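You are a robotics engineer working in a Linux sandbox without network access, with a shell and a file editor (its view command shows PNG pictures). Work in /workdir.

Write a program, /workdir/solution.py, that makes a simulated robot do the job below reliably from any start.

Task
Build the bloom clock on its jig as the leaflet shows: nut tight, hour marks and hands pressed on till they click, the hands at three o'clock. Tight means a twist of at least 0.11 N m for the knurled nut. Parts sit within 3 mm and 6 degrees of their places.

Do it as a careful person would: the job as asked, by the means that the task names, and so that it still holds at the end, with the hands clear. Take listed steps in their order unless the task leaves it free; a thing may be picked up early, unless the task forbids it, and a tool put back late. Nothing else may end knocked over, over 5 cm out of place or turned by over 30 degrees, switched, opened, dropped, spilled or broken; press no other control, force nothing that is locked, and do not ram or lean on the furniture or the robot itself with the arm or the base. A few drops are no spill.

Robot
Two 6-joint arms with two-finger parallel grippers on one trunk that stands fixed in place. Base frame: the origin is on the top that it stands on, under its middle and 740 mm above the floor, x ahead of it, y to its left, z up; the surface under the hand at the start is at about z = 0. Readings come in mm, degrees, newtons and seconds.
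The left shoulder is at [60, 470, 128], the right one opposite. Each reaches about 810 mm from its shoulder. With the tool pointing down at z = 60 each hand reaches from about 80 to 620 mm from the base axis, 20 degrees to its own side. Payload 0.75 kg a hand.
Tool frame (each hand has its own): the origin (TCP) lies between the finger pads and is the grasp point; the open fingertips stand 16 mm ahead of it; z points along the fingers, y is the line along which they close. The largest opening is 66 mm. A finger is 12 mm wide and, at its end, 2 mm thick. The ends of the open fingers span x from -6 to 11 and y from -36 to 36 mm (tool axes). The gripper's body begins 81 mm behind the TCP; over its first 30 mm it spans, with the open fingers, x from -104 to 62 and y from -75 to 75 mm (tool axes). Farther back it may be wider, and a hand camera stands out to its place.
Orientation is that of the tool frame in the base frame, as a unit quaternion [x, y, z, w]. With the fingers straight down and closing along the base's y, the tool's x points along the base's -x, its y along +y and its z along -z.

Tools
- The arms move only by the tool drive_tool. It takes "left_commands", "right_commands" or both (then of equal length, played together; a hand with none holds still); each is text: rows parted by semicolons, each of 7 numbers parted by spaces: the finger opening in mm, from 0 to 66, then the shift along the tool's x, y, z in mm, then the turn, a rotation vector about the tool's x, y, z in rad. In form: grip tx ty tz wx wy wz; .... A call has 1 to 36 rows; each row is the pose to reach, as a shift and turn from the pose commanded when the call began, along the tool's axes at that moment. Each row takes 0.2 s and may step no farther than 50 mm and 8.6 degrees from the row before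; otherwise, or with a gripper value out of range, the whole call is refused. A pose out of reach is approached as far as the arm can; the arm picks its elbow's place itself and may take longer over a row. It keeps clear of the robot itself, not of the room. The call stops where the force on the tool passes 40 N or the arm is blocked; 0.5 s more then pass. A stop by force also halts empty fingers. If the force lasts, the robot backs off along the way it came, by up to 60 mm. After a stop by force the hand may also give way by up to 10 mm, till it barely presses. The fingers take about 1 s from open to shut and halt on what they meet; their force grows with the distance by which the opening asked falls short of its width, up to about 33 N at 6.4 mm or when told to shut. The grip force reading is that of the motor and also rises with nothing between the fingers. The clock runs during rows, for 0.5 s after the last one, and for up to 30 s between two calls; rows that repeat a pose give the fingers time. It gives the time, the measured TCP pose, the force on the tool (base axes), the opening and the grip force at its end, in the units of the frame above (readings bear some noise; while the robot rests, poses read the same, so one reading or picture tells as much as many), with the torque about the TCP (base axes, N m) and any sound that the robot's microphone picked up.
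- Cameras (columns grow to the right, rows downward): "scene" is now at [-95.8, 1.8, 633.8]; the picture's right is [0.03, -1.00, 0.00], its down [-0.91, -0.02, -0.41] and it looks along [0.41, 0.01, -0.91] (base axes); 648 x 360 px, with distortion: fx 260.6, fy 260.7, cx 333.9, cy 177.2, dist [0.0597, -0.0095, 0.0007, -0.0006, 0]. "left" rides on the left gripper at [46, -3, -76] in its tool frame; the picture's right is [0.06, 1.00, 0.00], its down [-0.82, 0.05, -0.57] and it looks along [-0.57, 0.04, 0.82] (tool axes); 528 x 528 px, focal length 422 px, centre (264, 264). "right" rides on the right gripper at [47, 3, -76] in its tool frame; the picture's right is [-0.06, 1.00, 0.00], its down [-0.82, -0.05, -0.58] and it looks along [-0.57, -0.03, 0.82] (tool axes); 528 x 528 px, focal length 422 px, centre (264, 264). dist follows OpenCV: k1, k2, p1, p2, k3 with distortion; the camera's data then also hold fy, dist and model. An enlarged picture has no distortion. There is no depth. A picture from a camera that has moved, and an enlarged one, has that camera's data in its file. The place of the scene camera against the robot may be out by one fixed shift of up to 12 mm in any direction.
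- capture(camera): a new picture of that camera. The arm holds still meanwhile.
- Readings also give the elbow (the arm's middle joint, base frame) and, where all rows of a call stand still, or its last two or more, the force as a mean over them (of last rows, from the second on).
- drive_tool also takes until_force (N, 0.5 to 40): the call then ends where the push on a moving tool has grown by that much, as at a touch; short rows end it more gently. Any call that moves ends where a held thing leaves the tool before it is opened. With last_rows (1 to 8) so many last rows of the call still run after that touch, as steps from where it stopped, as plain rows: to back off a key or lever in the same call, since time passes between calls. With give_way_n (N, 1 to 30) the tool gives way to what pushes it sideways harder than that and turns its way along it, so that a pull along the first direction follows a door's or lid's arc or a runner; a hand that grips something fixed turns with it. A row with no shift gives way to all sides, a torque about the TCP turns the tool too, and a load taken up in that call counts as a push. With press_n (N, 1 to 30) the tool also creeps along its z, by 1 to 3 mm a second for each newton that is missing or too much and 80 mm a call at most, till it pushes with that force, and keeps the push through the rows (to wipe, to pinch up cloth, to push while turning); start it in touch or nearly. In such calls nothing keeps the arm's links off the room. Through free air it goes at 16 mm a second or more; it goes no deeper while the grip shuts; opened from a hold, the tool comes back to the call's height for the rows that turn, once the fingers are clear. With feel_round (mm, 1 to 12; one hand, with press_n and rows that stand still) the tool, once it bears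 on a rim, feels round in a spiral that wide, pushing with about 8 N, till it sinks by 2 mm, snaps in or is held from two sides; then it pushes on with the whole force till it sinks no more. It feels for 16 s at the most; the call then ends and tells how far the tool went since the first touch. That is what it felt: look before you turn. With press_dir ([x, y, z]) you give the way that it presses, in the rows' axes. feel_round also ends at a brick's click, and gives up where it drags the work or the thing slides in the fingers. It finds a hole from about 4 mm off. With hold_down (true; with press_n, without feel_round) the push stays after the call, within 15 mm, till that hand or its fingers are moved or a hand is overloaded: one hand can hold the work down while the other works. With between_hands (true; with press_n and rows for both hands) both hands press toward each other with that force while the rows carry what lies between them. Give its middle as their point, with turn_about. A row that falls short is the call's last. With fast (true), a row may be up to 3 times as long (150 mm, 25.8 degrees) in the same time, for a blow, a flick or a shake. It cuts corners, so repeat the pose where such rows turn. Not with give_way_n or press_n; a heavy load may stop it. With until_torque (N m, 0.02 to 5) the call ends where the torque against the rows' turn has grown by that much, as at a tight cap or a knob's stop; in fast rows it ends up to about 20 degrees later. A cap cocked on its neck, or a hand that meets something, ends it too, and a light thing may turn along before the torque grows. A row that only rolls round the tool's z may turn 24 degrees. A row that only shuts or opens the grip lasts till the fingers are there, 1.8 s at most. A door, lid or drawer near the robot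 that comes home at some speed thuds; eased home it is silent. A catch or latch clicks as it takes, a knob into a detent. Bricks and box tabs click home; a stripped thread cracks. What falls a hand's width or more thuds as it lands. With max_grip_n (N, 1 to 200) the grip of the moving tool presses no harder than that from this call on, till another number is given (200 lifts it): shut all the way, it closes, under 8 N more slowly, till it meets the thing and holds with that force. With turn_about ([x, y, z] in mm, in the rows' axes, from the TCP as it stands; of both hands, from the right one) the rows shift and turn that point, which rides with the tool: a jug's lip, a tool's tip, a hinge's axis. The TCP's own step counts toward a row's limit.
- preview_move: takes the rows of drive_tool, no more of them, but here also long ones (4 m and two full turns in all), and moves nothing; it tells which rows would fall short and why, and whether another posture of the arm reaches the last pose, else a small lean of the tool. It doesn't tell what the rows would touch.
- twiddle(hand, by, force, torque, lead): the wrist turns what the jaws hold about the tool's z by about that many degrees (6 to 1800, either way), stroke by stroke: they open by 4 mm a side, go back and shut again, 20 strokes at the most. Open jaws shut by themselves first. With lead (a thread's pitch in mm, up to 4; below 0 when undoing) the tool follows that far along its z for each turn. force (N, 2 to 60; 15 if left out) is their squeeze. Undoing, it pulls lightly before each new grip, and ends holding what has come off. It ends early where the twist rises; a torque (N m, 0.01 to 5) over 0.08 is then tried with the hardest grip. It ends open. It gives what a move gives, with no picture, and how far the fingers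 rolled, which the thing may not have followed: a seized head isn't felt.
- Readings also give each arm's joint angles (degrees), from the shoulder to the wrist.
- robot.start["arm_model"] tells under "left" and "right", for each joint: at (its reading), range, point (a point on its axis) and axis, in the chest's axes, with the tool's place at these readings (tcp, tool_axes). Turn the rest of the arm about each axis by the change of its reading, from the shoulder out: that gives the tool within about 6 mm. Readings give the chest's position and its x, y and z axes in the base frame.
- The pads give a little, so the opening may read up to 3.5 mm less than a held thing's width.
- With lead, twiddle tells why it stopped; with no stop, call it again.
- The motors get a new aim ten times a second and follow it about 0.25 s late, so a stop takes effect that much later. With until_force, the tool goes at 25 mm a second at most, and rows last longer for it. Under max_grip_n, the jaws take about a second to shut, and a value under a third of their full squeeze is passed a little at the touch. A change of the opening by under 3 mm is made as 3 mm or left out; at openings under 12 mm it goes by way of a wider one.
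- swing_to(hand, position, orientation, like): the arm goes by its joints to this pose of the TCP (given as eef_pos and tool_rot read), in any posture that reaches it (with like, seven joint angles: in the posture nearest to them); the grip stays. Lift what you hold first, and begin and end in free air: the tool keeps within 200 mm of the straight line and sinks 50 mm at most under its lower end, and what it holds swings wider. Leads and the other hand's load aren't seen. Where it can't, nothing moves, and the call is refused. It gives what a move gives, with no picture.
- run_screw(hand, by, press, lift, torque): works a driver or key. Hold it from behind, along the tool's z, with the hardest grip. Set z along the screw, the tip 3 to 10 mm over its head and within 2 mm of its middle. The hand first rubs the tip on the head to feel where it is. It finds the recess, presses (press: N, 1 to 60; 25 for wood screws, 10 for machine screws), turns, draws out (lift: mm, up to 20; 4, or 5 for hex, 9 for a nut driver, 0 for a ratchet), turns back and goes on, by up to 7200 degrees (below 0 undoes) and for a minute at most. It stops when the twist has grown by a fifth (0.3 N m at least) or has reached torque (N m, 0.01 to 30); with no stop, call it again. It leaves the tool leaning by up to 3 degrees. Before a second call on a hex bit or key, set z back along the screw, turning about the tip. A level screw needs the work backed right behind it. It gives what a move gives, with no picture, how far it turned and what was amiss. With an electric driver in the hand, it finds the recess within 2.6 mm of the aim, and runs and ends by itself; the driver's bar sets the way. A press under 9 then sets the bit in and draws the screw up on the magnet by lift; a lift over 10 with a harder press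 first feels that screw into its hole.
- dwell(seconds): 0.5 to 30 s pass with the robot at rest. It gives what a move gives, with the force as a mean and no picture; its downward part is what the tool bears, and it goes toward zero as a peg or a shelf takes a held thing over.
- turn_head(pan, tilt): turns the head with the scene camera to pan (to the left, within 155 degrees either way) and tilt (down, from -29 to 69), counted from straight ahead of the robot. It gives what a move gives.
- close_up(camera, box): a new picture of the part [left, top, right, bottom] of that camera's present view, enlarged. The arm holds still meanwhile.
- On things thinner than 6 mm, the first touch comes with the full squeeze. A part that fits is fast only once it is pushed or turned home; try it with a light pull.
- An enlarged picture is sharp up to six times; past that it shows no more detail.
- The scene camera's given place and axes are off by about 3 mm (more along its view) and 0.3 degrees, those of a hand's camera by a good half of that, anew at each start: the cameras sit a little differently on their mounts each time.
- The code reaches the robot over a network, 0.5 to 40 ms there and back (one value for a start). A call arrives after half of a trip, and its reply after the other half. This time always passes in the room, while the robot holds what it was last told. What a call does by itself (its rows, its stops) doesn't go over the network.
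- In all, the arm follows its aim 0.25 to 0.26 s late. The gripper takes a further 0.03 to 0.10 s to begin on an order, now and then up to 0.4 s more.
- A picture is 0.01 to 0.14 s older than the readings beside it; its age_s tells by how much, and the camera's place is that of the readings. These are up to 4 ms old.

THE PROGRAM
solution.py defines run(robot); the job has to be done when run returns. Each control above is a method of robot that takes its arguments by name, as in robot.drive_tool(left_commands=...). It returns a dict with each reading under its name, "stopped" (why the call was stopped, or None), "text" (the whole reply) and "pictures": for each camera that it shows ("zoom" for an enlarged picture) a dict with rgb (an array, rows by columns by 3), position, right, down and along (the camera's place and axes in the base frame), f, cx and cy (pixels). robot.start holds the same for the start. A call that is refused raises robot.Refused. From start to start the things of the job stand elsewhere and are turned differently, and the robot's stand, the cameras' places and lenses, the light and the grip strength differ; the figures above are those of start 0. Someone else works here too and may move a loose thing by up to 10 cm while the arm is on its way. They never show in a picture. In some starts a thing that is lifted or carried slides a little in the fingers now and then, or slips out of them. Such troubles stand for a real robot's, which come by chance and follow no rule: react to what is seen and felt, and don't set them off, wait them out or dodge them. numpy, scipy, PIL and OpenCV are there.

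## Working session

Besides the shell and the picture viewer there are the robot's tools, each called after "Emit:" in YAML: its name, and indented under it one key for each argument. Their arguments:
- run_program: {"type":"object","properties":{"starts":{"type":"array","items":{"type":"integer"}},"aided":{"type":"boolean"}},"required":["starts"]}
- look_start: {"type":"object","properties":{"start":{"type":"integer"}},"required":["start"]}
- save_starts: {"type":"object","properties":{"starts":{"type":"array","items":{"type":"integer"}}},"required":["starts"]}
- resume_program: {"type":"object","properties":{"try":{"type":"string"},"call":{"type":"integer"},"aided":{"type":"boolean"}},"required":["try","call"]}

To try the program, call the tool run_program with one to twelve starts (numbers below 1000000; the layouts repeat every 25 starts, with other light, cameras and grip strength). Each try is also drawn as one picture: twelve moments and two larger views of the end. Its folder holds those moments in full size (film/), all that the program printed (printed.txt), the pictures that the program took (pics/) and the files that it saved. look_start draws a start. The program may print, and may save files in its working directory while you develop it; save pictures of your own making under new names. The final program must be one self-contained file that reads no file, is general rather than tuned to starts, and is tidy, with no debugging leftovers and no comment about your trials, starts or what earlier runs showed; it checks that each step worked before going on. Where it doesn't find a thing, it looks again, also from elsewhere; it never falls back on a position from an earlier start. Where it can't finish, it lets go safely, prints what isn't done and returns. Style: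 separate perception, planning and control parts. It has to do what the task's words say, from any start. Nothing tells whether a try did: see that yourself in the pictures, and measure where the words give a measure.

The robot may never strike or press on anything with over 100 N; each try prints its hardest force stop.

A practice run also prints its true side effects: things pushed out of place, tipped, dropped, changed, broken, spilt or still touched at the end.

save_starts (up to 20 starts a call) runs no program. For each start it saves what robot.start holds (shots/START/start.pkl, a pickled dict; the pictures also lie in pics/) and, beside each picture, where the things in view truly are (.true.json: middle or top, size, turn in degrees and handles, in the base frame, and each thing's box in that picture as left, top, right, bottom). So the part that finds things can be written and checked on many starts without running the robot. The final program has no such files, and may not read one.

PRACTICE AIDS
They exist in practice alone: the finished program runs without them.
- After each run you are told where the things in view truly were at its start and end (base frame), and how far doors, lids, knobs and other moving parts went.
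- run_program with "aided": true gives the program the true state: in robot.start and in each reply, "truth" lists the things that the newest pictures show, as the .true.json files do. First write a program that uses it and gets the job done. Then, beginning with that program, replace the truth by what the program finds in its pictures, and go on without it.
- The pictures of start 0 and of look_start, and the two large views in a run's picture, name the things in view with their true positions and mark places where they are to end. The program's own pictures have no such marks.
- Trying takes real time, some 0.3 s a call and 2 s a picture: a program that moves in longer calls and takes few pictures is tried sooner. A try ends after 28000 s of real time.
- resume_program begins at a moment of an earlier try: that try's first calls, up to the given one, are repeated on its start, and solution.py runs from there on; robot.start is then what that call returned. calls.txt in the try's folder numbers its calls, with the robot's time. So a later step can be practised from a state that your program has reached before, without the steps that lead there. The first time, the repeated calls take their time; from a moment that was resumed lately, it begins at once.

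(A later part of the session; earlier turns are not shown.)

```bash
cd /workdir; cat src/e_face.py; grep -n "locate_face" -A45 src/p_rig.py | head -120
```

```text
# ======================================================================================
# Perception: the painted face
# ======================================================================================

def ring_image(view):
    return view.channel(0, 1.25, -1)


def search_face(view, guess, reach, variants):
    """Tries variants of a guessed pose, each shifted within reach; gives that at which most hour rings show."""
    per_mm, margin = 1.5, int(reach * 1.5)
    flat = view.flatten(ring_image(view), guess, reach + 100, per_mm)
    answers = {}
    for size, radii in RING_RADII.items():
        answer = np.clip(cv2.filter2D(flat, -1, ring_kernel(*radii, 1.3, per_mm)), -5, 20)
        answers[size] = cv2.GaussianBlur(cv2.dilate(answer, np.ones((3, 3))), (0, 0), 1.0)
    eye, best = apply(inverse(guess), view.eye), (-np.inf,)
    for variant in variants:
        rays = apply(inverse(guess) @ variant, HOUR_HOLES) - eye
        cells = np.round(per_mm * np.clip(eye - rays * eye[2] / rays[:, 2:], -99, 99)[:, :2]).astype(int) + len(flat) // 2
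        total = sum(answers[size][row - margin:row + margin + 1, column - margin:column + margin + 1]
                    for size, (row, column) in zip(HOUR_SIZE, cells))
        place, score = peak(total)
        if score > best[0]:
            best = (score, shifted(variant, guess[:3, :2] @ place / per_mm))
    return best[1]


def face_variants(view, guess, turns, tilts=(0,), scales=(1,)):
    """A guessed pose turned about its axis, tilted toward the camera, and moved along the line of sight."""
    sight = guess[:3, 3] - view.eye
    across = unit(np.cross(sight, UP))
    return [pose(view.eye + scale * sight, nudge(np.r_[0, 0, 0, tilt * across])[:3, :3] @ guess[:3, :3] @ rot_z(turn))
            for turn in turns for tilt in tilts for scale in scales]


def find_rings(view, face, hours, reach):
    """Pixels and strengths of the hour rings, each within reach of where the face's pose puts it."""
    image, pixels, strengths = ring_image(view), [], []
    per_mm = 4.0
    if view.scale(face[:3, 3]) > 1.5 * per_mm:
        per_mm = view.scale(face[:3, 3]) / 1.4
    for hour in hours:
        kernel = ring_kernel(*RING_RADII[HOUR_SIZE[hour]], 1.3, per_mm)
        hole = face @ pose(HOUR_HOLES[hour])
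        patch = view.flatten(image, hole, len(kernel) // 2 / per_mm + reach, per_mm)
        place, strength = peak(cv2.matchTemplate(patch, kernel, cv2.TM_CCORR))
        pixels.append(view.project(apply(hole, [*place / per_mm, 0])))
        rim = apply(hole, circle(RING_RADII[HOUR_SIZE[hour]][1] + 0.5, 0, 8) + [*place / per_mm, 0])
        strengths.append(strength if view.shows(view.project(rim), 2).all() and not view.hidden(rim).any() else 0.0)
    return np.array(pixels), np.array(strengths)


def fit_face(view, face, least=6, reaches=(5, 2, 1)):
    """The face's pose from its hour rings, given a guess within a few mm; None if too few show."""
    hours = np.arange(12)
    for reach in reaches:
        pixels, strengths = find_rings(view, face, hours, reach)
        clear = strengths > max(10.0, 0.55 * np.sort(strengths)[-4])
        if clear.sum() < least:
            return None
        scale = view.scale(face[:3, 3])

        def misses(change):
            return (view.project(apply(face @ nudge(change), HOUR_HOLES[clear])) - pixels[clear]).ravel() / scale

        fit = least_squares(misses, np.zeros(6), loss="cauchy", f_scale=0.08 * reach ** 1.5)
        face = face @ nudge(fit.x)
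    return face if (np.hypot(*fit.fun.reshape(-1, 2).T) < 0.3).sum() >= least else None


def locate_hole(view, face, hour):
    """Where an hour's hole is: the likeliest point on the line of sight to its ring."""
    (pixel,), (strength,) = find_rings(view, face, [hour], 4)
    if strength < 10:
        raise Trouble("an hour's hole is not to be seen")
    ray = view.ray(pixel)
    weighted = ray * [1, 1, 4]
    return view.eye + ray * ((apply(face, HOUR_HOLES[hour]) - view.eye) @ weighted) / (ray @ weighted)


def face_upright(view, face):
    """Turns the face's frame by quarters till its x points to twelve, by the pink in the painting."""
    angles = -3.0 * (np.arange(120) - 2)
    points = np.array([[rot_z(angle)[:, 0] * radius for angle in angles] for radius in (62, 65, 83, 86)])
    pink = view.sample(view.channel(1, 0, -1), view.project(apply(face, points))).mean(0).reshape(24, 5).mean(1)
    likeness = [np.corrcoef(np.roll(pink, -6 * quarter), PINKNESS)[0, 1] for quarter in range(4)]
    return face @ pose(rotation=rot_z(-90 * int(np.argmax(likeness)))) if max(likeness) > 0.5 else None


def spot_face(view, around, reach):
    """The middle of the face's ring of purple paint, to about a centimetre."""
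    middle, per_mm = pose(around), 0.5
    red, green, blue = np.moveaxis(view.flatten(view.rgb, middle, reach + FACE_RADIUS, per_mm), -1, 0)
    paint = ((red > 1.3 * green + 3) & (blue > 1.15 * green + 2)).astype(np.float32)
    place, score = peak(cv2.filter2D(paint, -1, ring_kernel(55, FACE_RADIUS, 15, per_mm)))
    return apply(middle, [*place / per_mm, 0]) if score > 0.2 else None
49:        if flat_distance(self.locate_face()[1][:3, 3], self.bench.face[:3, 3]) > 2:
50-            raise Trouble("the face has been moved")
51-        self.survey_fixtures()
52-
53-    def survey_fixtures(self):
54-        view, bench = self.cameras.survey(), self.bench
55-        bench.jig = find_jig(view)
56-        bench.leaflet = None if bench.jig is None else find_leaflet(view, bench.jig)
57-        if bench.leaflet is None:
58-            raise Trouble("the jig or the leaflet is not to be seen")
59-        bench.board = find_board(view, bench.jig)
60-        bench.loose = find_parts(view, bench)
61-
62-    def survey(self):
63-        """Looks over the bench anew; parts that were seen closely, or that are hidden now, are kept in mind."""
64-        self.make_way()
65-        view, bench = self.cameras.survey(), self.bench
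66-        board = find_board(view, bench.jig)
67-        bench.board = bench.board if board is None else board
68-        bench.loose = [part for part in merged(bench, find_parts(view, bench), view.eye) if bench.lacks(part.kind)]
69-        trace("survey", None, None, n=[sum(part.kind == kind for part in bench.loose) for kind in PIECES], board=board if board is None else [*board[:2, 3], heading(board[:3, 0])])
70-
71-    def adopt_calibration(self):
72-        for side, arm in self.arms.items():
73-            arm.base, arm.offsets = self.calibration.bases[side], self.calibration.offsets[side]
74-
75-    def calibrate_scene(self, levels=(FACE_THICKNESS, FACE_REST_TOP + FACE_THICKNESS)):
76-        """Shows the face to the scene camera; its painted side lies at one of these heights."""
77:        view, face = self.locate_face()
78-        self.calibration.add_face(face, min(levels, key=lambda level: abs(level - face[2, 3])))
79-        self.add_sighting("scene", view.stated, inverse(view.frame) @ face)
80-
81-    def add_sighting(self, camera, stated, seen):
82-        self.calibration.add_sighting(camera, stated, seen)
83-        self.calibration.solve()
84-        self.adopt_calibration()
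85-        self.bench.note_face(self.calibration.faces[-1])
86-
87-    def find_face(self):
88-        self.make_way()
89:        self.bench.note_face(self.locate_face()[1])
90-
91:    def locate_face(self):
92-        """A picture of the scene camera, and the face's pose in it."""
93-        for height in (FACE_REST_TOP + FACE_THICKNESS, FACE_THICKNESS):
94-            middle = spot_face(self.cameras.whole("scene"), [280, 0, height], 300)
95-            if middle is not None:
96-                view, guess = self.cameras.close("scene", middle, 115), pose(middle)
97-                variants = face_variants(view, guess, np.arange(-45, 45, 1.5), scales=(0.97, 1, 1.03))
98-                face = fit_face(view, search_face(view, guess, 20, variants))
99-                face = face if face is None else face_upright(view, face)
100-                if face is not None:
101-                    return view, face
102-        raise Trouble("the face is not to be seen")
103-
104-    def sight_fingertips(self, arm):
105-        views = [self.cameras.close(arm.side, apply(arm.tool, FINGERTIPS + [0, side * arm.opening / 2, 0]), 16) for side in (-1, 1)]
106-        for view in views:
107-            view.covers = []
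108-        outline = partial(finger_outline, arm.opening)
109-        tool, share, _ = fit_outline(views, outline, arm.tool, (3, 3, 3, 0, 0, 0), (4, 2.5, 1.2, 0.6, 0.3))
110-        if share > 0.7:
111-            self.calibration.add_fingertips(arm.side, apply(inverse(views[0].frame) @ tool, FINGERTIPS))
112-
113-    def calibrate(self, arm, count):
114-        """Shows the face to a hand's camera from several postures, keeping well clear while little is known."""
115-        known = sum(sighting.camera == arm.side for sighting in self.calibration.sightings)
116-        for joints in plan_face_looks(self.bench.solids(), arm.base, self.bench.face, count, 65 if known < 3 else 35):
117-            with suppress(Trouble):
118-                self.travel(arm, joints, keep=50 if known < 3 else 30)
119-                known += self.sight_face(arm, known < 2)
120-        self.park(arm)
121-        if known < 4:
122-            raise Trouble(f"the {arm.side} hand's camera does not make out the face")
123-
124-    def sight_face(self, arm, rough):
125-        guess = self.bench.face
126-        view = self.cameras.close(arm.side, guess[:3, 3], 150 if rough else 110)
127-        middle = spot_face(view, guess[:3, 3], 100)
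128-        if middle is None:
129-            return False
130-        turn = swing_onto(guess[:3, 3] - view.eye, middle - view.eye)
131-        guess = pose(view.eye + turn @ (guess[:3, 3] - view.eye), turn @ guess[:3, :3])
132-        variants = face_variants(view, guess, np.arange(-9, 9.1, 1.5), (-6, -3, 0, 3, 6), np.arange(0.88, 1.13, 0.03))
133-        face = fit_face(view, search_face(view, guess, 15, variants))
134-        if face is not None:
135-            self.add_sighting(arm.side, arm.read, inverse(view.frame) @ face)
136-        return face is not None
```

```bash
cd /workdir; cat exp/dev.py; ls runs/054_start86/pics | head -40; head -30 runs/054_start86/trace.txt; cat final.sh build.sh
```

```text
import glob,json,pickle,os,sys,time
for _f in sorted(glob.glob('/workdir/src/*.py')): exec(compile(open(_f).read(),_f,'exec'))
np.set_printoptions(precision=2, suppress=True, linewidth=200)
LOG=[]
def trace(*a,**k): pass
def loadpic(f):
    c=json.load(open(f[:-4]+'.json')); c={k:(np.array(v) if isinstance(v,list) else v) for k,v in c.items()}
    c['rgb']=cv2.imread(f)[:,:,::-1].copy(); return c
def gam(i,g=1.5): return (255*(np.clip(i,0,255)/255.)**(1/g)).astype(np.uint8)
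def sheet(ims,cols,out='/workdir/tmp/a.png'):
    H=max(i.shape[0] for i in ims); W=max(i.shape[1] for i in ims); n=(len(ims)+cols-1)//cols
    S=np.zeros((n*H,cols*W,3),np.uint8)
    for k,i in enumerate(ims): S[k//cols*H:k//cols*H+i.shape[0],k%cols*W:k%cols*W+i.shape[1]]=i if i.ndim==3 else i[...,None]
    cv2.imwrite(out,S[:,:,::-1])
def dots(im,px,col=(0,255,0),r=1):
    for p in np.reshape(px,(-1,2)):
        if np.all(np.abs(p)<5000): cv2.circle(im,tuple(int(v) for v in np.round((p-.5)*16)),int(r*16),col,-1,cv2.LINE_AA,4)
def lastrun(start): return sorted(glob.glob(f'/workdir/runs/*_start{start}'))[-1]
def asview(d):
    v=View.__new__(View); v.covers=[]; v.__dict__.update(d); v.channels={}; v.rgb=v.rgb.astype(np.float32); v.covers=[c if c.shape[1]==4 else ConvexHull(c).equations for c in v.covers]; return v
def fit_dims(views,model,x0,reaches,prior=None,show=None):
    """model(x,k,view)->list of (image, frame, edges); edges must keep their count"""
    x=np.array(x0,float)
    for reach in reaches:
        obs=[]
        for k,v in enumerate(views):
            for j,(im,fr,e) in enumerate(model(x,k,v)):
                f,n,h=measure_edges(v,im,fr,e,reach); obs.append((k,j,f,n/v.scale(apply(fr,e[0,0])),h>8))
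        def res(x):
            M={k:model(x,k,v) for k,v in enumerate(views)}
            r=np.concatenate([((views[k].project(apply(M[k][j][1],M[k][j][2][:,0]))-f)*n).sum(1)[ok] for k,j,f,n,ok in obs])/(reach/8)
            return np.r_[r,(x-x0)/(prior if prior is not None else 100)]
        r=least_squares(res,x,loss='cauchy',max_nfev=15); x=r.x
    if show is not None:
        ims=[]
        for k,v in enumerate(views):
            im=gam(v.rgb,1.3).copy()
            for _,fr,e in model(x,k,v): dots(im,v.project(apply(fr,e[:,0])),(0,0,255),1)
            ims.append(im)
        show.extend(ims)
    return x,np.median(np.abs(r.fun))*reach/8
def seg(a,b,n=10):
    a,b=np.array(a,float),np.array(b,float); t=(np.arange(n)+1.)/(n+1)
    return np.stack([a+t[:,None]*(b-a),np.tile(unit(b-a),(n,1))],1)
def drawn(v,part,outline=None,g=1.3):
    im=gam(v.rgb,g).copy()
    if part is not None:
        fr=part.frame if outline is None else part
        for _,e in (outline or outline_of(part.kind))(v,fr):
            if len(e): dots(im,edges_in_sight(v,fr,e)[1],(0,0,255),2)
    return im
def measure_edges(v,im,fr,e,reach):
    pts=apply(fr,e[:,0]); px=v.project(pts); al=unit(v.project(pts+.01*e[:,1]@fr[:3,:3].T)-px); n=al[:,::-1]*[-1,1]
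    f,h=sharpest_steps(v,im,px,n,max(reach*v.scale(pts.mean(0)),3)); return f,n,np.where(v.shows(px,3)&~v.hidden(pts),h,-1)
def _fancy(x,memo):
    if isinstance(x,tuple) and x and isinstance(x[0],str) and x[0][:1]=='@':
        if x[2] not in memo: memo[x[2]]=globals()[x[0][1:]](*[_fancy(v,memo) for v in x[1]])
        return memo[x[2]]
    if isinstance(x,list): return [_fancy(v,memo) for v in x]
    if isinstance(x,dict): return {k:_fancy(v,memo) for k,v in x.items()}
    return x
def loadck(run,name):
    for f in glob.glob(f'/workdir/ckpt/{run.replace("_","_start")}_*.pkl'):
        ck=pickle.load(open(f,'rb'))
        if ck['name']==name:
            S=_fancy(ck['state'],{}); B=Bench(); B.__dict__.update(S['bench']); return B,S
000_left.json
000_left.png
000_right.json
000_right.png
000_scene.json
000_scene.png
003_zoom.json
003_zoom.png
004_zoom.json
004_zoom.png
006_zoom.json
006_zoom.png
007_zoom.json
007_zoom.png
010_scene.json
010_scene.png
011_zoom.json
011_zoom.png
012_scene.json
012_scene.png
013_zoom.json
013_zoom.png
015_zoom.json
015_zoom.png
016_zoom.json
016_zoom.png
019_zoom.json
019_zoom.png
020_zoom.json
020_zoom.png
022_scene.json
022_scene.png
023_zoom.json
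023_zoom.png
024_scene.json
024_scene.png
025_zoom.json
025_zoom.png
027_zoom.json
027_zoom.png
  0 t=4 TROUBLE why=the face is not to be seen
  1 t=9 TROUBLE why=the face is not to be seen
  2 t=11 TROUBLE why=the face is not to be seen
  3 t=14 TROUBLE why=the face is not to be seen
  4 t=17 TROUBLE why=the face is not to be seen
  5 t=20 TROUBLE why=the face is not to be seen
  6 t=164 jig d=[-0.26 -0.14 -0.1 ] share=0.91
== checkpoint finding the kit call 152 t=164.5
  7 t=168 survey n=[8. 4. 1. 1. 1. 1. 1.] board=[ 409.57 -336.47   -0.46]
  8 t=175 examine movement [ 131.6  -145.94    0.  ] tilt 0.0 [(0.96, 'mo', 0), (0.96, 'mo', 0), (0.96, 'mo', 0), (0.96, 'mo', 0), ('free', 0.96, 0.96, (-0.1))] d=[-2.45  0.48  0.  ] [ 0.    0.   -0.61]
  9 t=179 hover movement [ 131.68 -145.95    0.  ] tilt 0.0 [(0.88, 'mo', 0)] d=[ 0.07 -0.01  0.  ] [ 0.    0.   -0.02] lean=0.14 pitch=0.0
 10 t=183 settle ok=1.0 secs=2.2 miss=[0.08 0.13 0.35]
 11 t=184 gripped opening=6.4 off=[ 0.24 -0.    0.25]
 12 t=187 held movement [ 131.95 -145.65   27.6 ] tilt 0.3 [0.89, 0.89, 0.89] d=[ 0.22  0.25 -0.21] [-0.03 -0.14 -0.01]
 13 t=191 held movement [373.48 -98.56  62.68] tilt 0.4 [0.92, 0.92, 0.92] d=[ 0.02 -0.07 -0.14] [-0.25  0.1   0.02]
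 14 t=197 settle ok=1.0 secs=4.4 miss=[-0.41 -0.55 -3.34]
 15 t=199 sunk off=[-0.74 -0.7   2.08]
 16 t=201 sunk off=[-0.38 -0.59  0.09]
 17 t=205 left movement [ 364.94 -113.69   40.  ] tilt 0.0 [(0.83, 'mo', 0)] d=[-0.52 -0.4   0.  ] [ 0.    0.   -0.05]
== checkpoint movement call 194 t=205.7
 18 t=209 survey n=[8. 4. 1. 1. 1. 1. 0.] board=[ 409.59 -336.49   -0.47]
 19 t=213 examine washer [ 408.64 -410.72   21.  ] tilt 0.0 [(1.0, 'wa', 0), ('free', 1.0, 1.0, (-0.9))] d=[ 0.07 -0.08  0.  ] [0. 0. 0.]
 20 t=215 hover washer [ 408.64 -410.45   21.  ] tilt 0.0 [(1.0, 'wa', 0)] d=[-0.    0.27  0.  ] [0. 0. 0.] lean=0.16 pitch=0.0
 21 t=219 settle ok=1.0 secs=2.2 miss=[-0.23 -0.03 -0.69]
 22 t=221 gripped opening=25.0 off=[ 0.8  -0.25 -0.89]
 23 t=223 held washer [ 408.63 -410.66   47.82] tilt 0.6 [1.0, 1.0, 1.0] d=[ 1.18  0.26 -0.81] [0.05 0.25 0.  ]
 24 t=228 held washer [ 377.35 -101.05  104.53] tilt 0.4 [1.0, 1.0, 1.0] d=[-0.04 -0.02  0.04] [-0.06 -0.39 -0.  ]
 25 t=228 shaft movement [ 365.3  -113.58   40.  ] tilt 0.0 [1.0, 1.0, 1.0] d=[0.37 0.11 0.  ] [0. 0. 0.] share=0.86
 26 t=230 settle ok=1.0 secs=0.0 miss=[ 0.35 -0.27 -2.75]
 27 t=235 settle ok=1.0 secs=3.3 miss=[-0.23 -0.54 -4.26]
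#!/bin/bash
# the final file: src without the development lines
cat src/*.py | grep -v '^ *\(trace(\|LOG\|shares = \[round\|shares.append\|checkpoint(\)' > solution.py; python3 -m py_compile solution.py
#!/bin/bash
# build.sh [extra.py]: src/*.py (+ an experiment) -> solution.py
cd /workdir; cat src/*.py $@ > solution.py; python3 -m py_compile solution.py
```

```bash
cd /workdir; sed -n 1,50p src/p_rig.py; cat src/n_cameras.py; head -40 runs/054_start86/calls.txt; python3 tmp/show.py 3 500 054_start86:000,003,004,006,007 2>&1 | tail -3; cat tmp/show.py
```

```text
# ======================================================================================
# Control: arms and cameras together
# ======================================================================================

class Rig:
    """The robot with what it knows of itself and of the bench."""

    def __init__(self, robot):
        self.link = Link(robot)
        self.arms = {side: Arm(self.link, side) for side in SHOULDER}
        self.calibration = Calibration({side: arm.stated[:3, :3].T @ stated_frame(robot.start["pictures"][side])[:3, :3]
                                        for side, arm in self.arms.items()})
        self.cameras = Cameras(self.link, self.arms, self.calibration)
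        self.bench = Bench()

    def travel(self, arm, goal, held=None, keep=25.0):
        """Takes an arm to a posture, round all that is known to stand on the bench."""
        if goal is None:
            raise Trouble("a pose is out of reach")
        way = plan_way(self.bench.solids(), arm.base, arm.joints, goal, max(arm.opening, arm.grip), held, keep)
        if way:
            arm.follow(way)

    def park(self, arm):
        if np.abs(arm.joints - park_posture(arm.base)).max() > 8:
            self.travel(arm, park_posture(arm.base))

    def make_way(self, arm=None):
        """Parks each arm but this one."""
        for other in self.arms.values():
            if other is not arm:
                self.park(other)

    def set_up(self):
        """Finds out where the fixed things stand and how the arms and cameras truly sit."""
        self.calibration.forget()
        self.adopt_calibration()
        for arm in self.arms.values():
            arm.rest()
            self.park(arm)
            self.sight_fingertips(arm)
        self.link.call("turn_head", pan=-17, tilt=56)
        self.calibrate_scene()
        self.survey_fixtures()
        for arm in self.arms.values():
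            self.calibrate(arm, 8)
        if flat_distance(self.locate_face()[1][:3, 3], self.bench.face[:3, 3]) > 2:
            raise Trouble("the face has been moved")


# ======================================================================================
# Control: the cameras
# ======================================================================================

class Cameras:
    """Takes pictures, takes the colour cast out of them and gives them their true camera poses."""

    def __init__(self, link, arms, calibration):
        self.link, self.arms, self.calibration = link, arms, calibration
        self.last = dict(link.start["pictures"])
        self.casts = {name: table_colour(picture["rgb"]) for name, picture in self.last.items()}

    def view_of(self, name, picture):
        if name == "scene":
            view = View(picture, stated_frame(picture) @ self.calibration.mounts[name])
        else:
            arm = self.arms[name]
            view = View(picture, arm.tool @ self.calibration.mounts[name])
            for corners in finger_covers(arm.opening):
                view.cover(apply(arm.tool, corners))
        view.rgb *= self.casts[name].mean() / self.casts[name]
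        return view

    def whole(self, name):
        self.last[name] = self.link.call("capture", camera=name)["pictures"][name]
        return self.present(name)

    def present(self, name):
        """How a camera stands now, with its last whole picture."""
        return self.view_of(name, self.last[name])

    def enlarged(self, name, corner, size):
        box = [int(round(value)) for value in (*corner, *(corner + size))]
        return self.view_of(name, self.link.call("close_up", camera=name, box=box)["pictures"]["zoom"])

    def close(self, name, point, radius):
        """An enlarged picture of a ball round a point."""
        present = self.present(name)
        size = present.size * np.clip(2 * radius * present.scale(point) / present.size[1], 1 / 6, 1)
        return self.enlarged(name, np.clip(present.project(point) - size / 2, 0, present.size - size), size)

    def survey(self):
        """The whole bench from the scene camera, pieced together from enlarged pictures."""
        whole = self.whole("scene")
        places = box_skin((*BENCH_LOW, 0), (*BENCH_HIGH, 0), 20)
        pixels = np.clip(whole.project(places), 1, whole.size - 1)
        size = whole.size * max(0.52 * whole.focal[0] / whole.size[0], 1 / 6)
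        tiles = []
        for cell in np.unique((pixels - pixels.min(0)) // (size - 8), axis=0):
            tile = self.enlarged("scene", np.clip(pixels.min(0) + cell * (size - 8) - 4, 0, whole.size - size), size)
            grid = np.stack(np.meshgrid(*(np.arange(4.0, length - 4, 4) for length in tile.size)), -1)
            same = whole.sample(whole.rgb, whole.project(tile.eye + 500 * tile.ray(grid)))
            tile.rgb *= np.median(same / np.maximum(tile.sample(tile.rgb, grid), 1))
            tiles.append(tile)
        return overhead(tiles, BENCH_LOW, BENCH_HIGH, 1.5)
1 0.8 s swing_to
2 3.1 s drive_tool
3 3.1 s close_up
4 3.1 s close_up
5 3.9 s swing_to
6 3.9 s close_up
7 3.9 s close_up
8 5.0 s turn_head
9 5.0 s capture
10 5.1 s close_up
11 5.2 s capture
12 5.2 s close_up
13 6.0 s swing_to
14 6.0 s close_up
15 6.1 s close_up
16 6.8 s swing_to
17 8.6 s drive_tool
18 8.6 s close_up
19 8.6 s close_up
20 9.6 s turn_head
21 9.6 s capture
22 9.7 s close_up
23 9.7 s capture
24 9.8 s close_up
25 10.5 s swing_to
26 10.5 s close_up
27 10.6 s close_up
28 11.3 s swing_to
29 11.3 s close_up
30 11.3 s close_up
31 12.4 s turn_head
32 12.4 s capture
33 12.4 s close_up
34 12.5 s capture
35 12.6 s close_up
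36 13.4 s swing_to
37 13.4 s close_up
38 13.4 s close_up
39 14.1 s swing_to
40 14.1 s close_up
    r,ids=a.split(':'); r=glob.glob(f'/workdir/runs/{r.replace("_","_start")}*' if '*' in r else f'/workdir/runs/{r.replace("_","_start")}')[0]
                          ~~~~~~~~~~~~~~~~~~~~~~~~~~~~~~~~~~~~~~~~~~~~~~~~~~~~~~~~~~~~~~~~~~~~~~~~~~~~~~~~~~~~~~~~~~~~~~~~~~~~~~~~~~~~~~~~~~^^^
IndexError: list index out of range
exec(open('/workdir/exp/dev.py').read())
# show.py cols size run:ids ...
cols,size=int(sys.argv[1]),int(sys.argv[2]); ims=[]
for a in sys.argv[3:]:
    r,ids=a.split(':'); r=glob.glob(f'/workdir/runs/{r.replace("_","_start")}*' if '*' in r else f'/workdir/runs/{r.replace("_","_start")}')[0]
    fs=sorted(glob.glob(r+'/v*.pkl')) if ids=='all' else [f'{r}/v{int(i):03d}.pkl' for i in ids.split(',')]
    for f in fs:
        tag,v,res,kw,arms=pickle.load(open(f,'rb')); v=asview(v)
        p=Part(*res) if isinstance(res,tuple) else Part(*kw['part']) if 'part' in kw else None
        im=drawn(v,p); im=cv2.resize(im,(size,size*im.shape[0]//im.shape[1]),interpolation=cv2.INTER_AREA); cv2.putText(im,f'{f[-7:-4]} {tag}'+('' if isinstance(res,tuple) else ' ?'),(5,20),0,.6,(255,255,0),2); ims.append(im)
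sheet(ims,cols)
```

```bash
cd /workdir; cat src/t_run.py src/s_job.py
```

```text
TRIES = 8


def worked(name, action):
    """Does something, and tells whether it went through; prints what went wrong."""
    try:
        action()
    except (Trouble, ArithmeticError, LookupError, RuntimeError, TypeError, ValueError, cv2.error) as trouble:
        print(f"{name}: {trouble}")
        trace("TROUBLE", None, None, why=why(trouble))
        return False
    return True


def carried_out(job, name, step):
    """Tries a step till it is done, getting clear after each mishap; tells whether it is done."""
    for _ in range(TRIES):
        if worked(name, step):
            checkpoint(name)
            return True
        any(worked("getting clear", job.recover) for _ in range(3))
    return False


def run(robot):
    job = Job(robot)
    steps = job.steps()
    while steps and carried_out(job, *steps[0]):
        steps.pop(0)
    if steps:
        worked("letting go", job.supply.empty_hands)
        worked("parking", job.rig.make_way)
        print("Not done:", ", ".join(name for name, _ in steps))
    else:
        print("The clock is built.")


# ======================================================================================
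# The job
# ======================================================================================

class Supply:
    """Finds the loose parts and gets them into the right hand."""

    def __init__(self, rig, hands):
        self.rig, self.bench, self.hands, self.hand = rig, rig.bench, hands, hands[0]

    @property
    def eye(self):
        return self.rig.cameras.present("scene").eye

    def examined(self, part):
        """A loose part as it is known from a close look; None if nothing is made out there."""
        if self.bench.is_examined(part):
            return part
        hand = self.hand if flat_distance(part.frame[:3, 3], self.hand.arm.base[:3, 3]) < 660 else self.hands[1]
        found = hand.examine(part)
        self.bench.replace(part, found)
        return found

    def surveyed(self, kind):
        """What the scene camera takes for parts of a kind; what seems to be of another size comes last."""
        self.rig.survey()
        return sorted((part for part in self.bench.loose if family(part.kind) == family(kind)), key=lambda part: part.kind != kind)

    def searched(self, kind):
        """What the hands' cameras, going over the bench, take for further parts of a kind."""
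        for y, x in product((-200, -380, -20, 160, -520), (150, 330, 480)):
            hand = self.hands[y > 100]
            if hand.look_at(np.array([x, y, 70.0]), 240, best_pitch=30):
                view = overhead([self.rig.cameras.whole(hand.side)], BENCH_LOW, BENCH_HIGH, 1.5)
                found = [part for part in find_parts(view, self.bench) if family(part.kind) == family(kind)]
                trace("search", None, None, at=[x, y], n=len(found))
                yield from (part for part in found if flat_distance(part.frame[:3, 3], view.eye) < view.eye[2]
                            and not any(same_part(part, known) for known in self.bench.loose))

    def relay(self, part, seats):
        """Lays a part that can't go straight to a seat where it can; tells whether that was possible."""
        stops = plan_stopovers(self.bench, self.eye, self.hand.arm.base, part.kind, seats, [part])
        for hand in self.hands:
            if hand.pick(part, plan_grasps(self.bench.solids([part]), hand.arm.base, part, stops, final=False)):
                hand.measure_held()
                hand.set_down(stops)
                return True
        return False

    def move_aside(self, part):
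        """Takes a part in any way and lays it on a free spot, as upright as may be; tells whether that was possible."""
        for hand in self.hands:
            if hand.pick(part, plan_rough_grasps(self.bench.solids([part]), hand.arm.base, part)):
                trace("aside", None, None, p=part.frame[:3, 3], axis=part.frame[:3, 2])
                self.put_away(hand)
                return True
        return False

    def make_room(self, part):
        """Moves an awkward part aside, or else one of its neighbours; tells whether that was possible."""
        near = sorted(self.bench.loose, key=lambda other: flat_distance(middle_of(other), middle_of(part)))
        near = (self.examined(other) for other in near if flat_distance(middle_of(other), middle_of(part)) < 75)
        return any(other is not None and self.move_aside(other) for other in near)

    def take(self, kind, seats):
        """Picks a part up, or else lays one more handily."""
        for look in (self.surveyed, self.surveyed, self.searched):
            awkward = []
            for part in map(self.examined, look(kind)):
                if part is not None and part.kind == kind:
                    if self.hand.pick(part, plan_grasps(self.bench.solids([part]), self.hand.arm.base, part, seats)):
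                        self.hand.measure_held()
                        return
                    awkward.append(part)
                    trace("awkward", None, None, p=part.frame[:3, 3], axis=part.frame[:3, 2])
                    if look == self.searched:
                        break
            if any(self.relay(part, seats) for part in awkward) or any(self.make_room(part) for part in awkward):
                return
        raise Trouble(f"no {kind} can be taken")

    def bring(self, kind, seats):
        """Gets a part into the hand and over one of some seats, and tells which."""
        hand = self.hand
        for _ in range(8):
            if hand.held is None:
                self.take(kind, seats)
            if hand.held is not None and hand.held.kind == kind and hand.seat_among(seats) is not None:
                seat = hand.hover(seats)
                if hand.measure_held():
                    return seat
            elif hand.held is not None:
                self.put_away(hand)
        raise Trouble(f"the {kind} can't be brought to its place")

    def put_away(self, hand):
        """Lays a held part on a free spot: so that it stays, best of all upright, or else tipped as far upright as may be."""
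        things = self.bench.things()
        seats = [(tilt_of(part.frame) / 15, part.frame) for part in ways_to_rest(hand.held.kind, things, self.eye)]
        if hand.seat_among(seats) is None:
            seats = [(upset(part), part.frame) for part in ways_to_tip(hand.held, things, self.eye)]
        hand.set_down(seats)

    def empty_hands(self):
        for hand in self.hands:
            if hand.held is not None:
                self.put_away(hand)

    def recover(self):
        for hand in self.hands:
            hand.recover()
            if hand.held is not None:
                try:
                    hand.measure_held()
                except Trouble:
                    self.put_away(hand)
            if hand.held is not None and hand is not self.hand:
                self.put_away(hand)


class Job:
    """The steps of the leaflet. Each can be begun anew after a mishap."""

    def __init__(self, robot):
        self.rig = Rig(robot)
        self.bench, self.cameras = self.rig.bench, self.rig.cameras
        self.hand, self.pair = Hand(self.rig, "right"), Pair(self.rig)
        self.supply = Supply(self.rig, [self.hand, Hand(self.rig, "left")])
        self.movement = None
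        self.tight = False
        self.clicks = None  # how many had been heard before a part was set in that is not home yet

    def steps(self):
        marks = [(f"{size} {number + 1}", partial(self.fit_mark, size))
                 for size in ("large mark", "small mark") for number in range(HOUR_SIZE.count(size))]
        return [("finding the kit", self.find_kit), ("movement", self.fit_movement),
                ("washer", self.fit_washer), ("face", self.fit_face), ("nut", self.fit_nut),
                ("screwing the nut down", partial(self.screw_nut, 1.4)), ("tightening the nut", self.tighten_nut),
                ("measuring the face", self.measure_face), *marks, ("hour hand", partial(self.fit_hand, "hour hand", 3)),
                ("minute hand", partial(self.fit_hand, "minute hand", 12)), ("looking the clock over", self.look_over)]

    def recover(self):
        self.pair.recover()
        self.supply.recover()

    def find_kit(self):
        """Surveys the bench, and measures the jig closely."""
        bench = self.bench
        self.rig.set_up()
        if not self.hand.look_at(apply(bench.jig, 52 * UP), 200):
            raise Trouble("there is no place from which to look at the jig")
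        view = self.hand.close_view(apply(bench.jig, 30 * UP), 110)
        jig, share, _ = fit_outline([view], jig_outline, bench.jig, (2, 2, 0.5, 0, 0, 1), (3, 1.5, 0.8, 0.4))
        trace("jig", view, jig, d=jig[:3, 3] - bench.jig[:3, 3], share=share)
        if share < 0.5:
            raise Trouble("the jig is not where it was seen")
        bench.jig = jig

    def bring_to_shaft(self, kind, turn):
        """Lets a part down over the movement's shaft; gives its seat."""
        seat = self.supply.bring(kind, [(0, pose(apply(self.movement, SEAT_HEIGHT[kind] * UP), turn))])
        self.movement = locate_shaft(self.hand.close_view(apply(self.movement, 38 * UP), 20), self.movement, SEAT_HEIGHT[kind])
        seat = pose(apply(self.movement, SEAT_HEIGHT[kind] * UP), seat[:3, :3])
        self.hand.lower(seat)
        return seat

    def leave(self, seat, within):
        """Lets go of a part that is not pressed on, and makes sure that it lies in its seat."""
        part = Part(self.hand.let_go().kind, seat)
        view = self.hand.view_of(part, 6)
        seen = measure_part(view, [part], 4)
        trace("left", view, seen, part=part)
        if seen is None or flat_distance(seen.frame[:3, 3], seat[:3, 3]) > within:
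            raise Trouble(f"the {part.kind} does not lie in its place")
        self.bench.fitted.append(seen)

    def fit_movement(self):
        seat = self.supply.bring("movement", [(0, pose([*self.bench.jig[:2, 3], NEST_FLOOR], self.bench.jig[:3, :3]))])
        self.hand.lower(seat)
        self.leave(seat, 2.5)
        self.movement = self.bench.fitted[-1].frame

    def fit_washer(self):
        self.leave(self.bring_to_shaft("washer", np.eye(3)), 2.5)

    def fit_face(self):
        pair, bench = self.pair, self.bench
        self.rig.survey()
        self.rig.find_face()
        shaft = locate_shaft(self.cameras.close("scene", apply(self.movement, 35 * UP), 30), self.movement, FACE_HEIGHT - NEST_FLOOR)
        seat = pose([*shaft[:2, 3], FACE_HEIGHT], bench.jig[:3, :3])
        pair.take(seat)
        pair.lift(FACE_HEIGHT + 60)
        pair.bring_to(shifted(seat, 60 * UP), 5, 20)
        pair.bring_to(shifted(seat, 32 * UP), 0.8)
        pair.bring_to(shifted(seat, 17.5 * UP), 0.5, 4)
        pair.carry(shifted(seat, -1.5 * UP), 3)
        pair.let_go()
        pair.look()
        bench.face = pair.face
        if np.linalg.norm(pair.face[:3, 3] - seat[:3, 3]) > 2.5 or turn_size(inverse(seat) @ pair.face) > 3.5:
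            raise Trouble("the face does not lie in its place")
        bench.face = pose([*pair.face[:2, 3], FACE_HEIGHT], rot_z(heading(pair.face[:3, 0])))

    def fit_nut(self):
        self.leave(shifted(self.bring_to_shaft("nut", np.eye(3)), LOOSE_HEIGHT["nut"] * UP), 3.0)

    def screw_nut(self, gap=-np.inf):
        """Screws the nut down till it is tight, or till no more than a gap is left under it."""
        hand, fitted, seat = self.hand, self.bench.fitted, self.movement @ pose(SEAT_HEIGHT["nut"] * UP)
        hand.stand_over(fitted[-1], -150)
        for _ in range(14):
            fitted[-1], self.tight = hand.turn_nut(fitted[-1], seat)
            if self.tight or fitted[-1].frame[2, 3] < seat[2, 3] + gap:
                hand.draw_back()
                return
        raise Trouble("the nut does not come down")

    def square_face(self):
        """Turns the face square on its shaft, with the nut eased if it is tight."""
        hand, pair, bench = self.hand, self.pair, self.bench
        if self.tight:
            hand.stand_over(bench.fitted[-1], 90)
            bench.fitted[-1], self.tight = hand.undo_nut(bench.fitted[-1]), False
            hand.draw_back()
            self.rig.find_face()
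        seat = pose(bench.face[:3, 3], bench.jig[:3, :3])
        pair.take(seat, deepest=-1.0)
        pair.bring_to(seat, 1.0)
        pair.let_go()

    def tighten_nut(self):
        """Tightens the nut on the face, which has to be square before and after."""
        for _ in range(8):
            self.rig.find_face()
            trace("square", None, None, yaw=heading(self.bench.face[:3, 0]) - heading(self.bench.jig[:3, 0]))
            if angle_between(self.bench.face[:3, 0], self.bench.jig[:3, 0]) > (3.0 if self.tight else 2.0):
                self.square_face()
            elif self.tight:
                return
            else:
                self.screw_nut()
        raise Trouble("the face can't be fixed square")

    def measure_face(self):
        """Measures the face anew now that it is fixed, and the arm against it."""
        self.rig.make_way()
        self.rig.calibrate_scene([FACE_HEIGHT])
        self.rig.calibrate(self.hand.arm, 5)
        trace("face", None, None, p=self.bench.face[:3, 3], yaw=heading(self.bench.face[:3, 0]), m=self.movement[:3, 3])
        self.movement = pose([*self.bench.face[:2, 3], NEST_FLOOR], self.movement[:3, :3])

    def set_in(self, seat, clicks):
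        """Presses the held part into its seat, as hard as the grip allows, and lets go of it."""
        hand = self.hand
        try:
            hand.press_in(seat, clicks)
        except Stopped:
            if hand.height_over(seat) > 3:
                raise
        trace("pushed", None, None, off=hand.part.frame[:3, 3] - seat[:3, 3], clicks=self.rig.link.clicks - clicks)
        self.bench.fitted.append(Part(hand.held.kind, seat))
        self.clicks = clicks
        hand.let_go(pressed=True)

    def press_home(self):
        """Presses from above on the part that was set in last, if it has not clicked yet or has come out again."""
        hand, part = self.hand, self.bench.fitted[-1]
        if self.rig.link.clicks <= self.clicks:
            seen = hand.see_seated(part)
            if seen is None or off_the_hour(seen, part.frame) > 2.5:
                self.bench.fitted.pop()
                self.clicks = None
                if seen is not None:
                    hand.pick(seen, plan_grasps(self.bench.solids(), hand.arm.base, seen, [(0, part.frame)]))
                raise Trouble(f"the {part.kind} has not stayed in its place")
            hand.tap(seen, self.clicks)
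        if self.rig.link.clicks <= self.clicks:
            raise Trouble(f"the {part.kind} does not click")
        self.clicks = None

    def fit_mark(self, size):
        if self.clicks is None:
            face = self.bench.face
            holes = {hour: face @ pose(HOUR_HOLES[hour] - MARK_PIN * UP) for hour in range(12) if HOUR_SIZE[hour] == size}
            free = [hole for hole in holes.values() if not any(same_part(Part(size, hole), part) for part in self.bench.fitted)]
            seat = self.supply.bring(size, [(0, hole) for hole in free])
            hour = min(holes, key=lambda hour: flat_distance(holes[hour][:3, 3], seat[:3, 3]))
            hole = locate_hole(self.hand.close_view(apply(face, HOUR_HOLES[hour]), 14), face, hour)
            trace("hole", None, None, hour=hour, d=hole - apply(face, HOUR_HOLES[hour]), pitch=angle_between(self.hand.held.frame[:3, 2], -UP))
            seat, clicks = pose(hole - MARK_PIN * UP, seat[:3, :3]), self.rig.link.clicks
            self.hand.lower(seat)
            self.set_in(seat, clicks)
        self.press_home()

    def fit_hand(self, kind, hour):
        if self.clicks is None:
            twelve, clicks = heading(self.bench.face[:3, 0] + self.bench.jig[:3, 0]), self.rig.link.clicks
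            self.set_in(self.bring_to_shaft(kind, rot_z(twelve - 30 * hour)), clicks)
        self.press_home()

    def look_over(self):
        """Takes both arms clear, and makes sure that each mark and each hand is to be seen in its place."""
        self.rig.make_way()
        view = self.cameras.close("scene", self.bench.face[:3, 3], 105)
        for part in (part for part in self.bench.fitted if part.kind in PRESSED):
            seen = measure_seated(view, part)
            trace("over", view if part is self.bench.fitted[-1] else None, seen, part=part)
            seen = seen or self.hand.see_seated(part)
            if seen is None or off_the_hour(seen, part.frame) > 5:
                raise Trouble(f"a {part.kind} is not to be seen in its place")
        self.rig.make_way()
```

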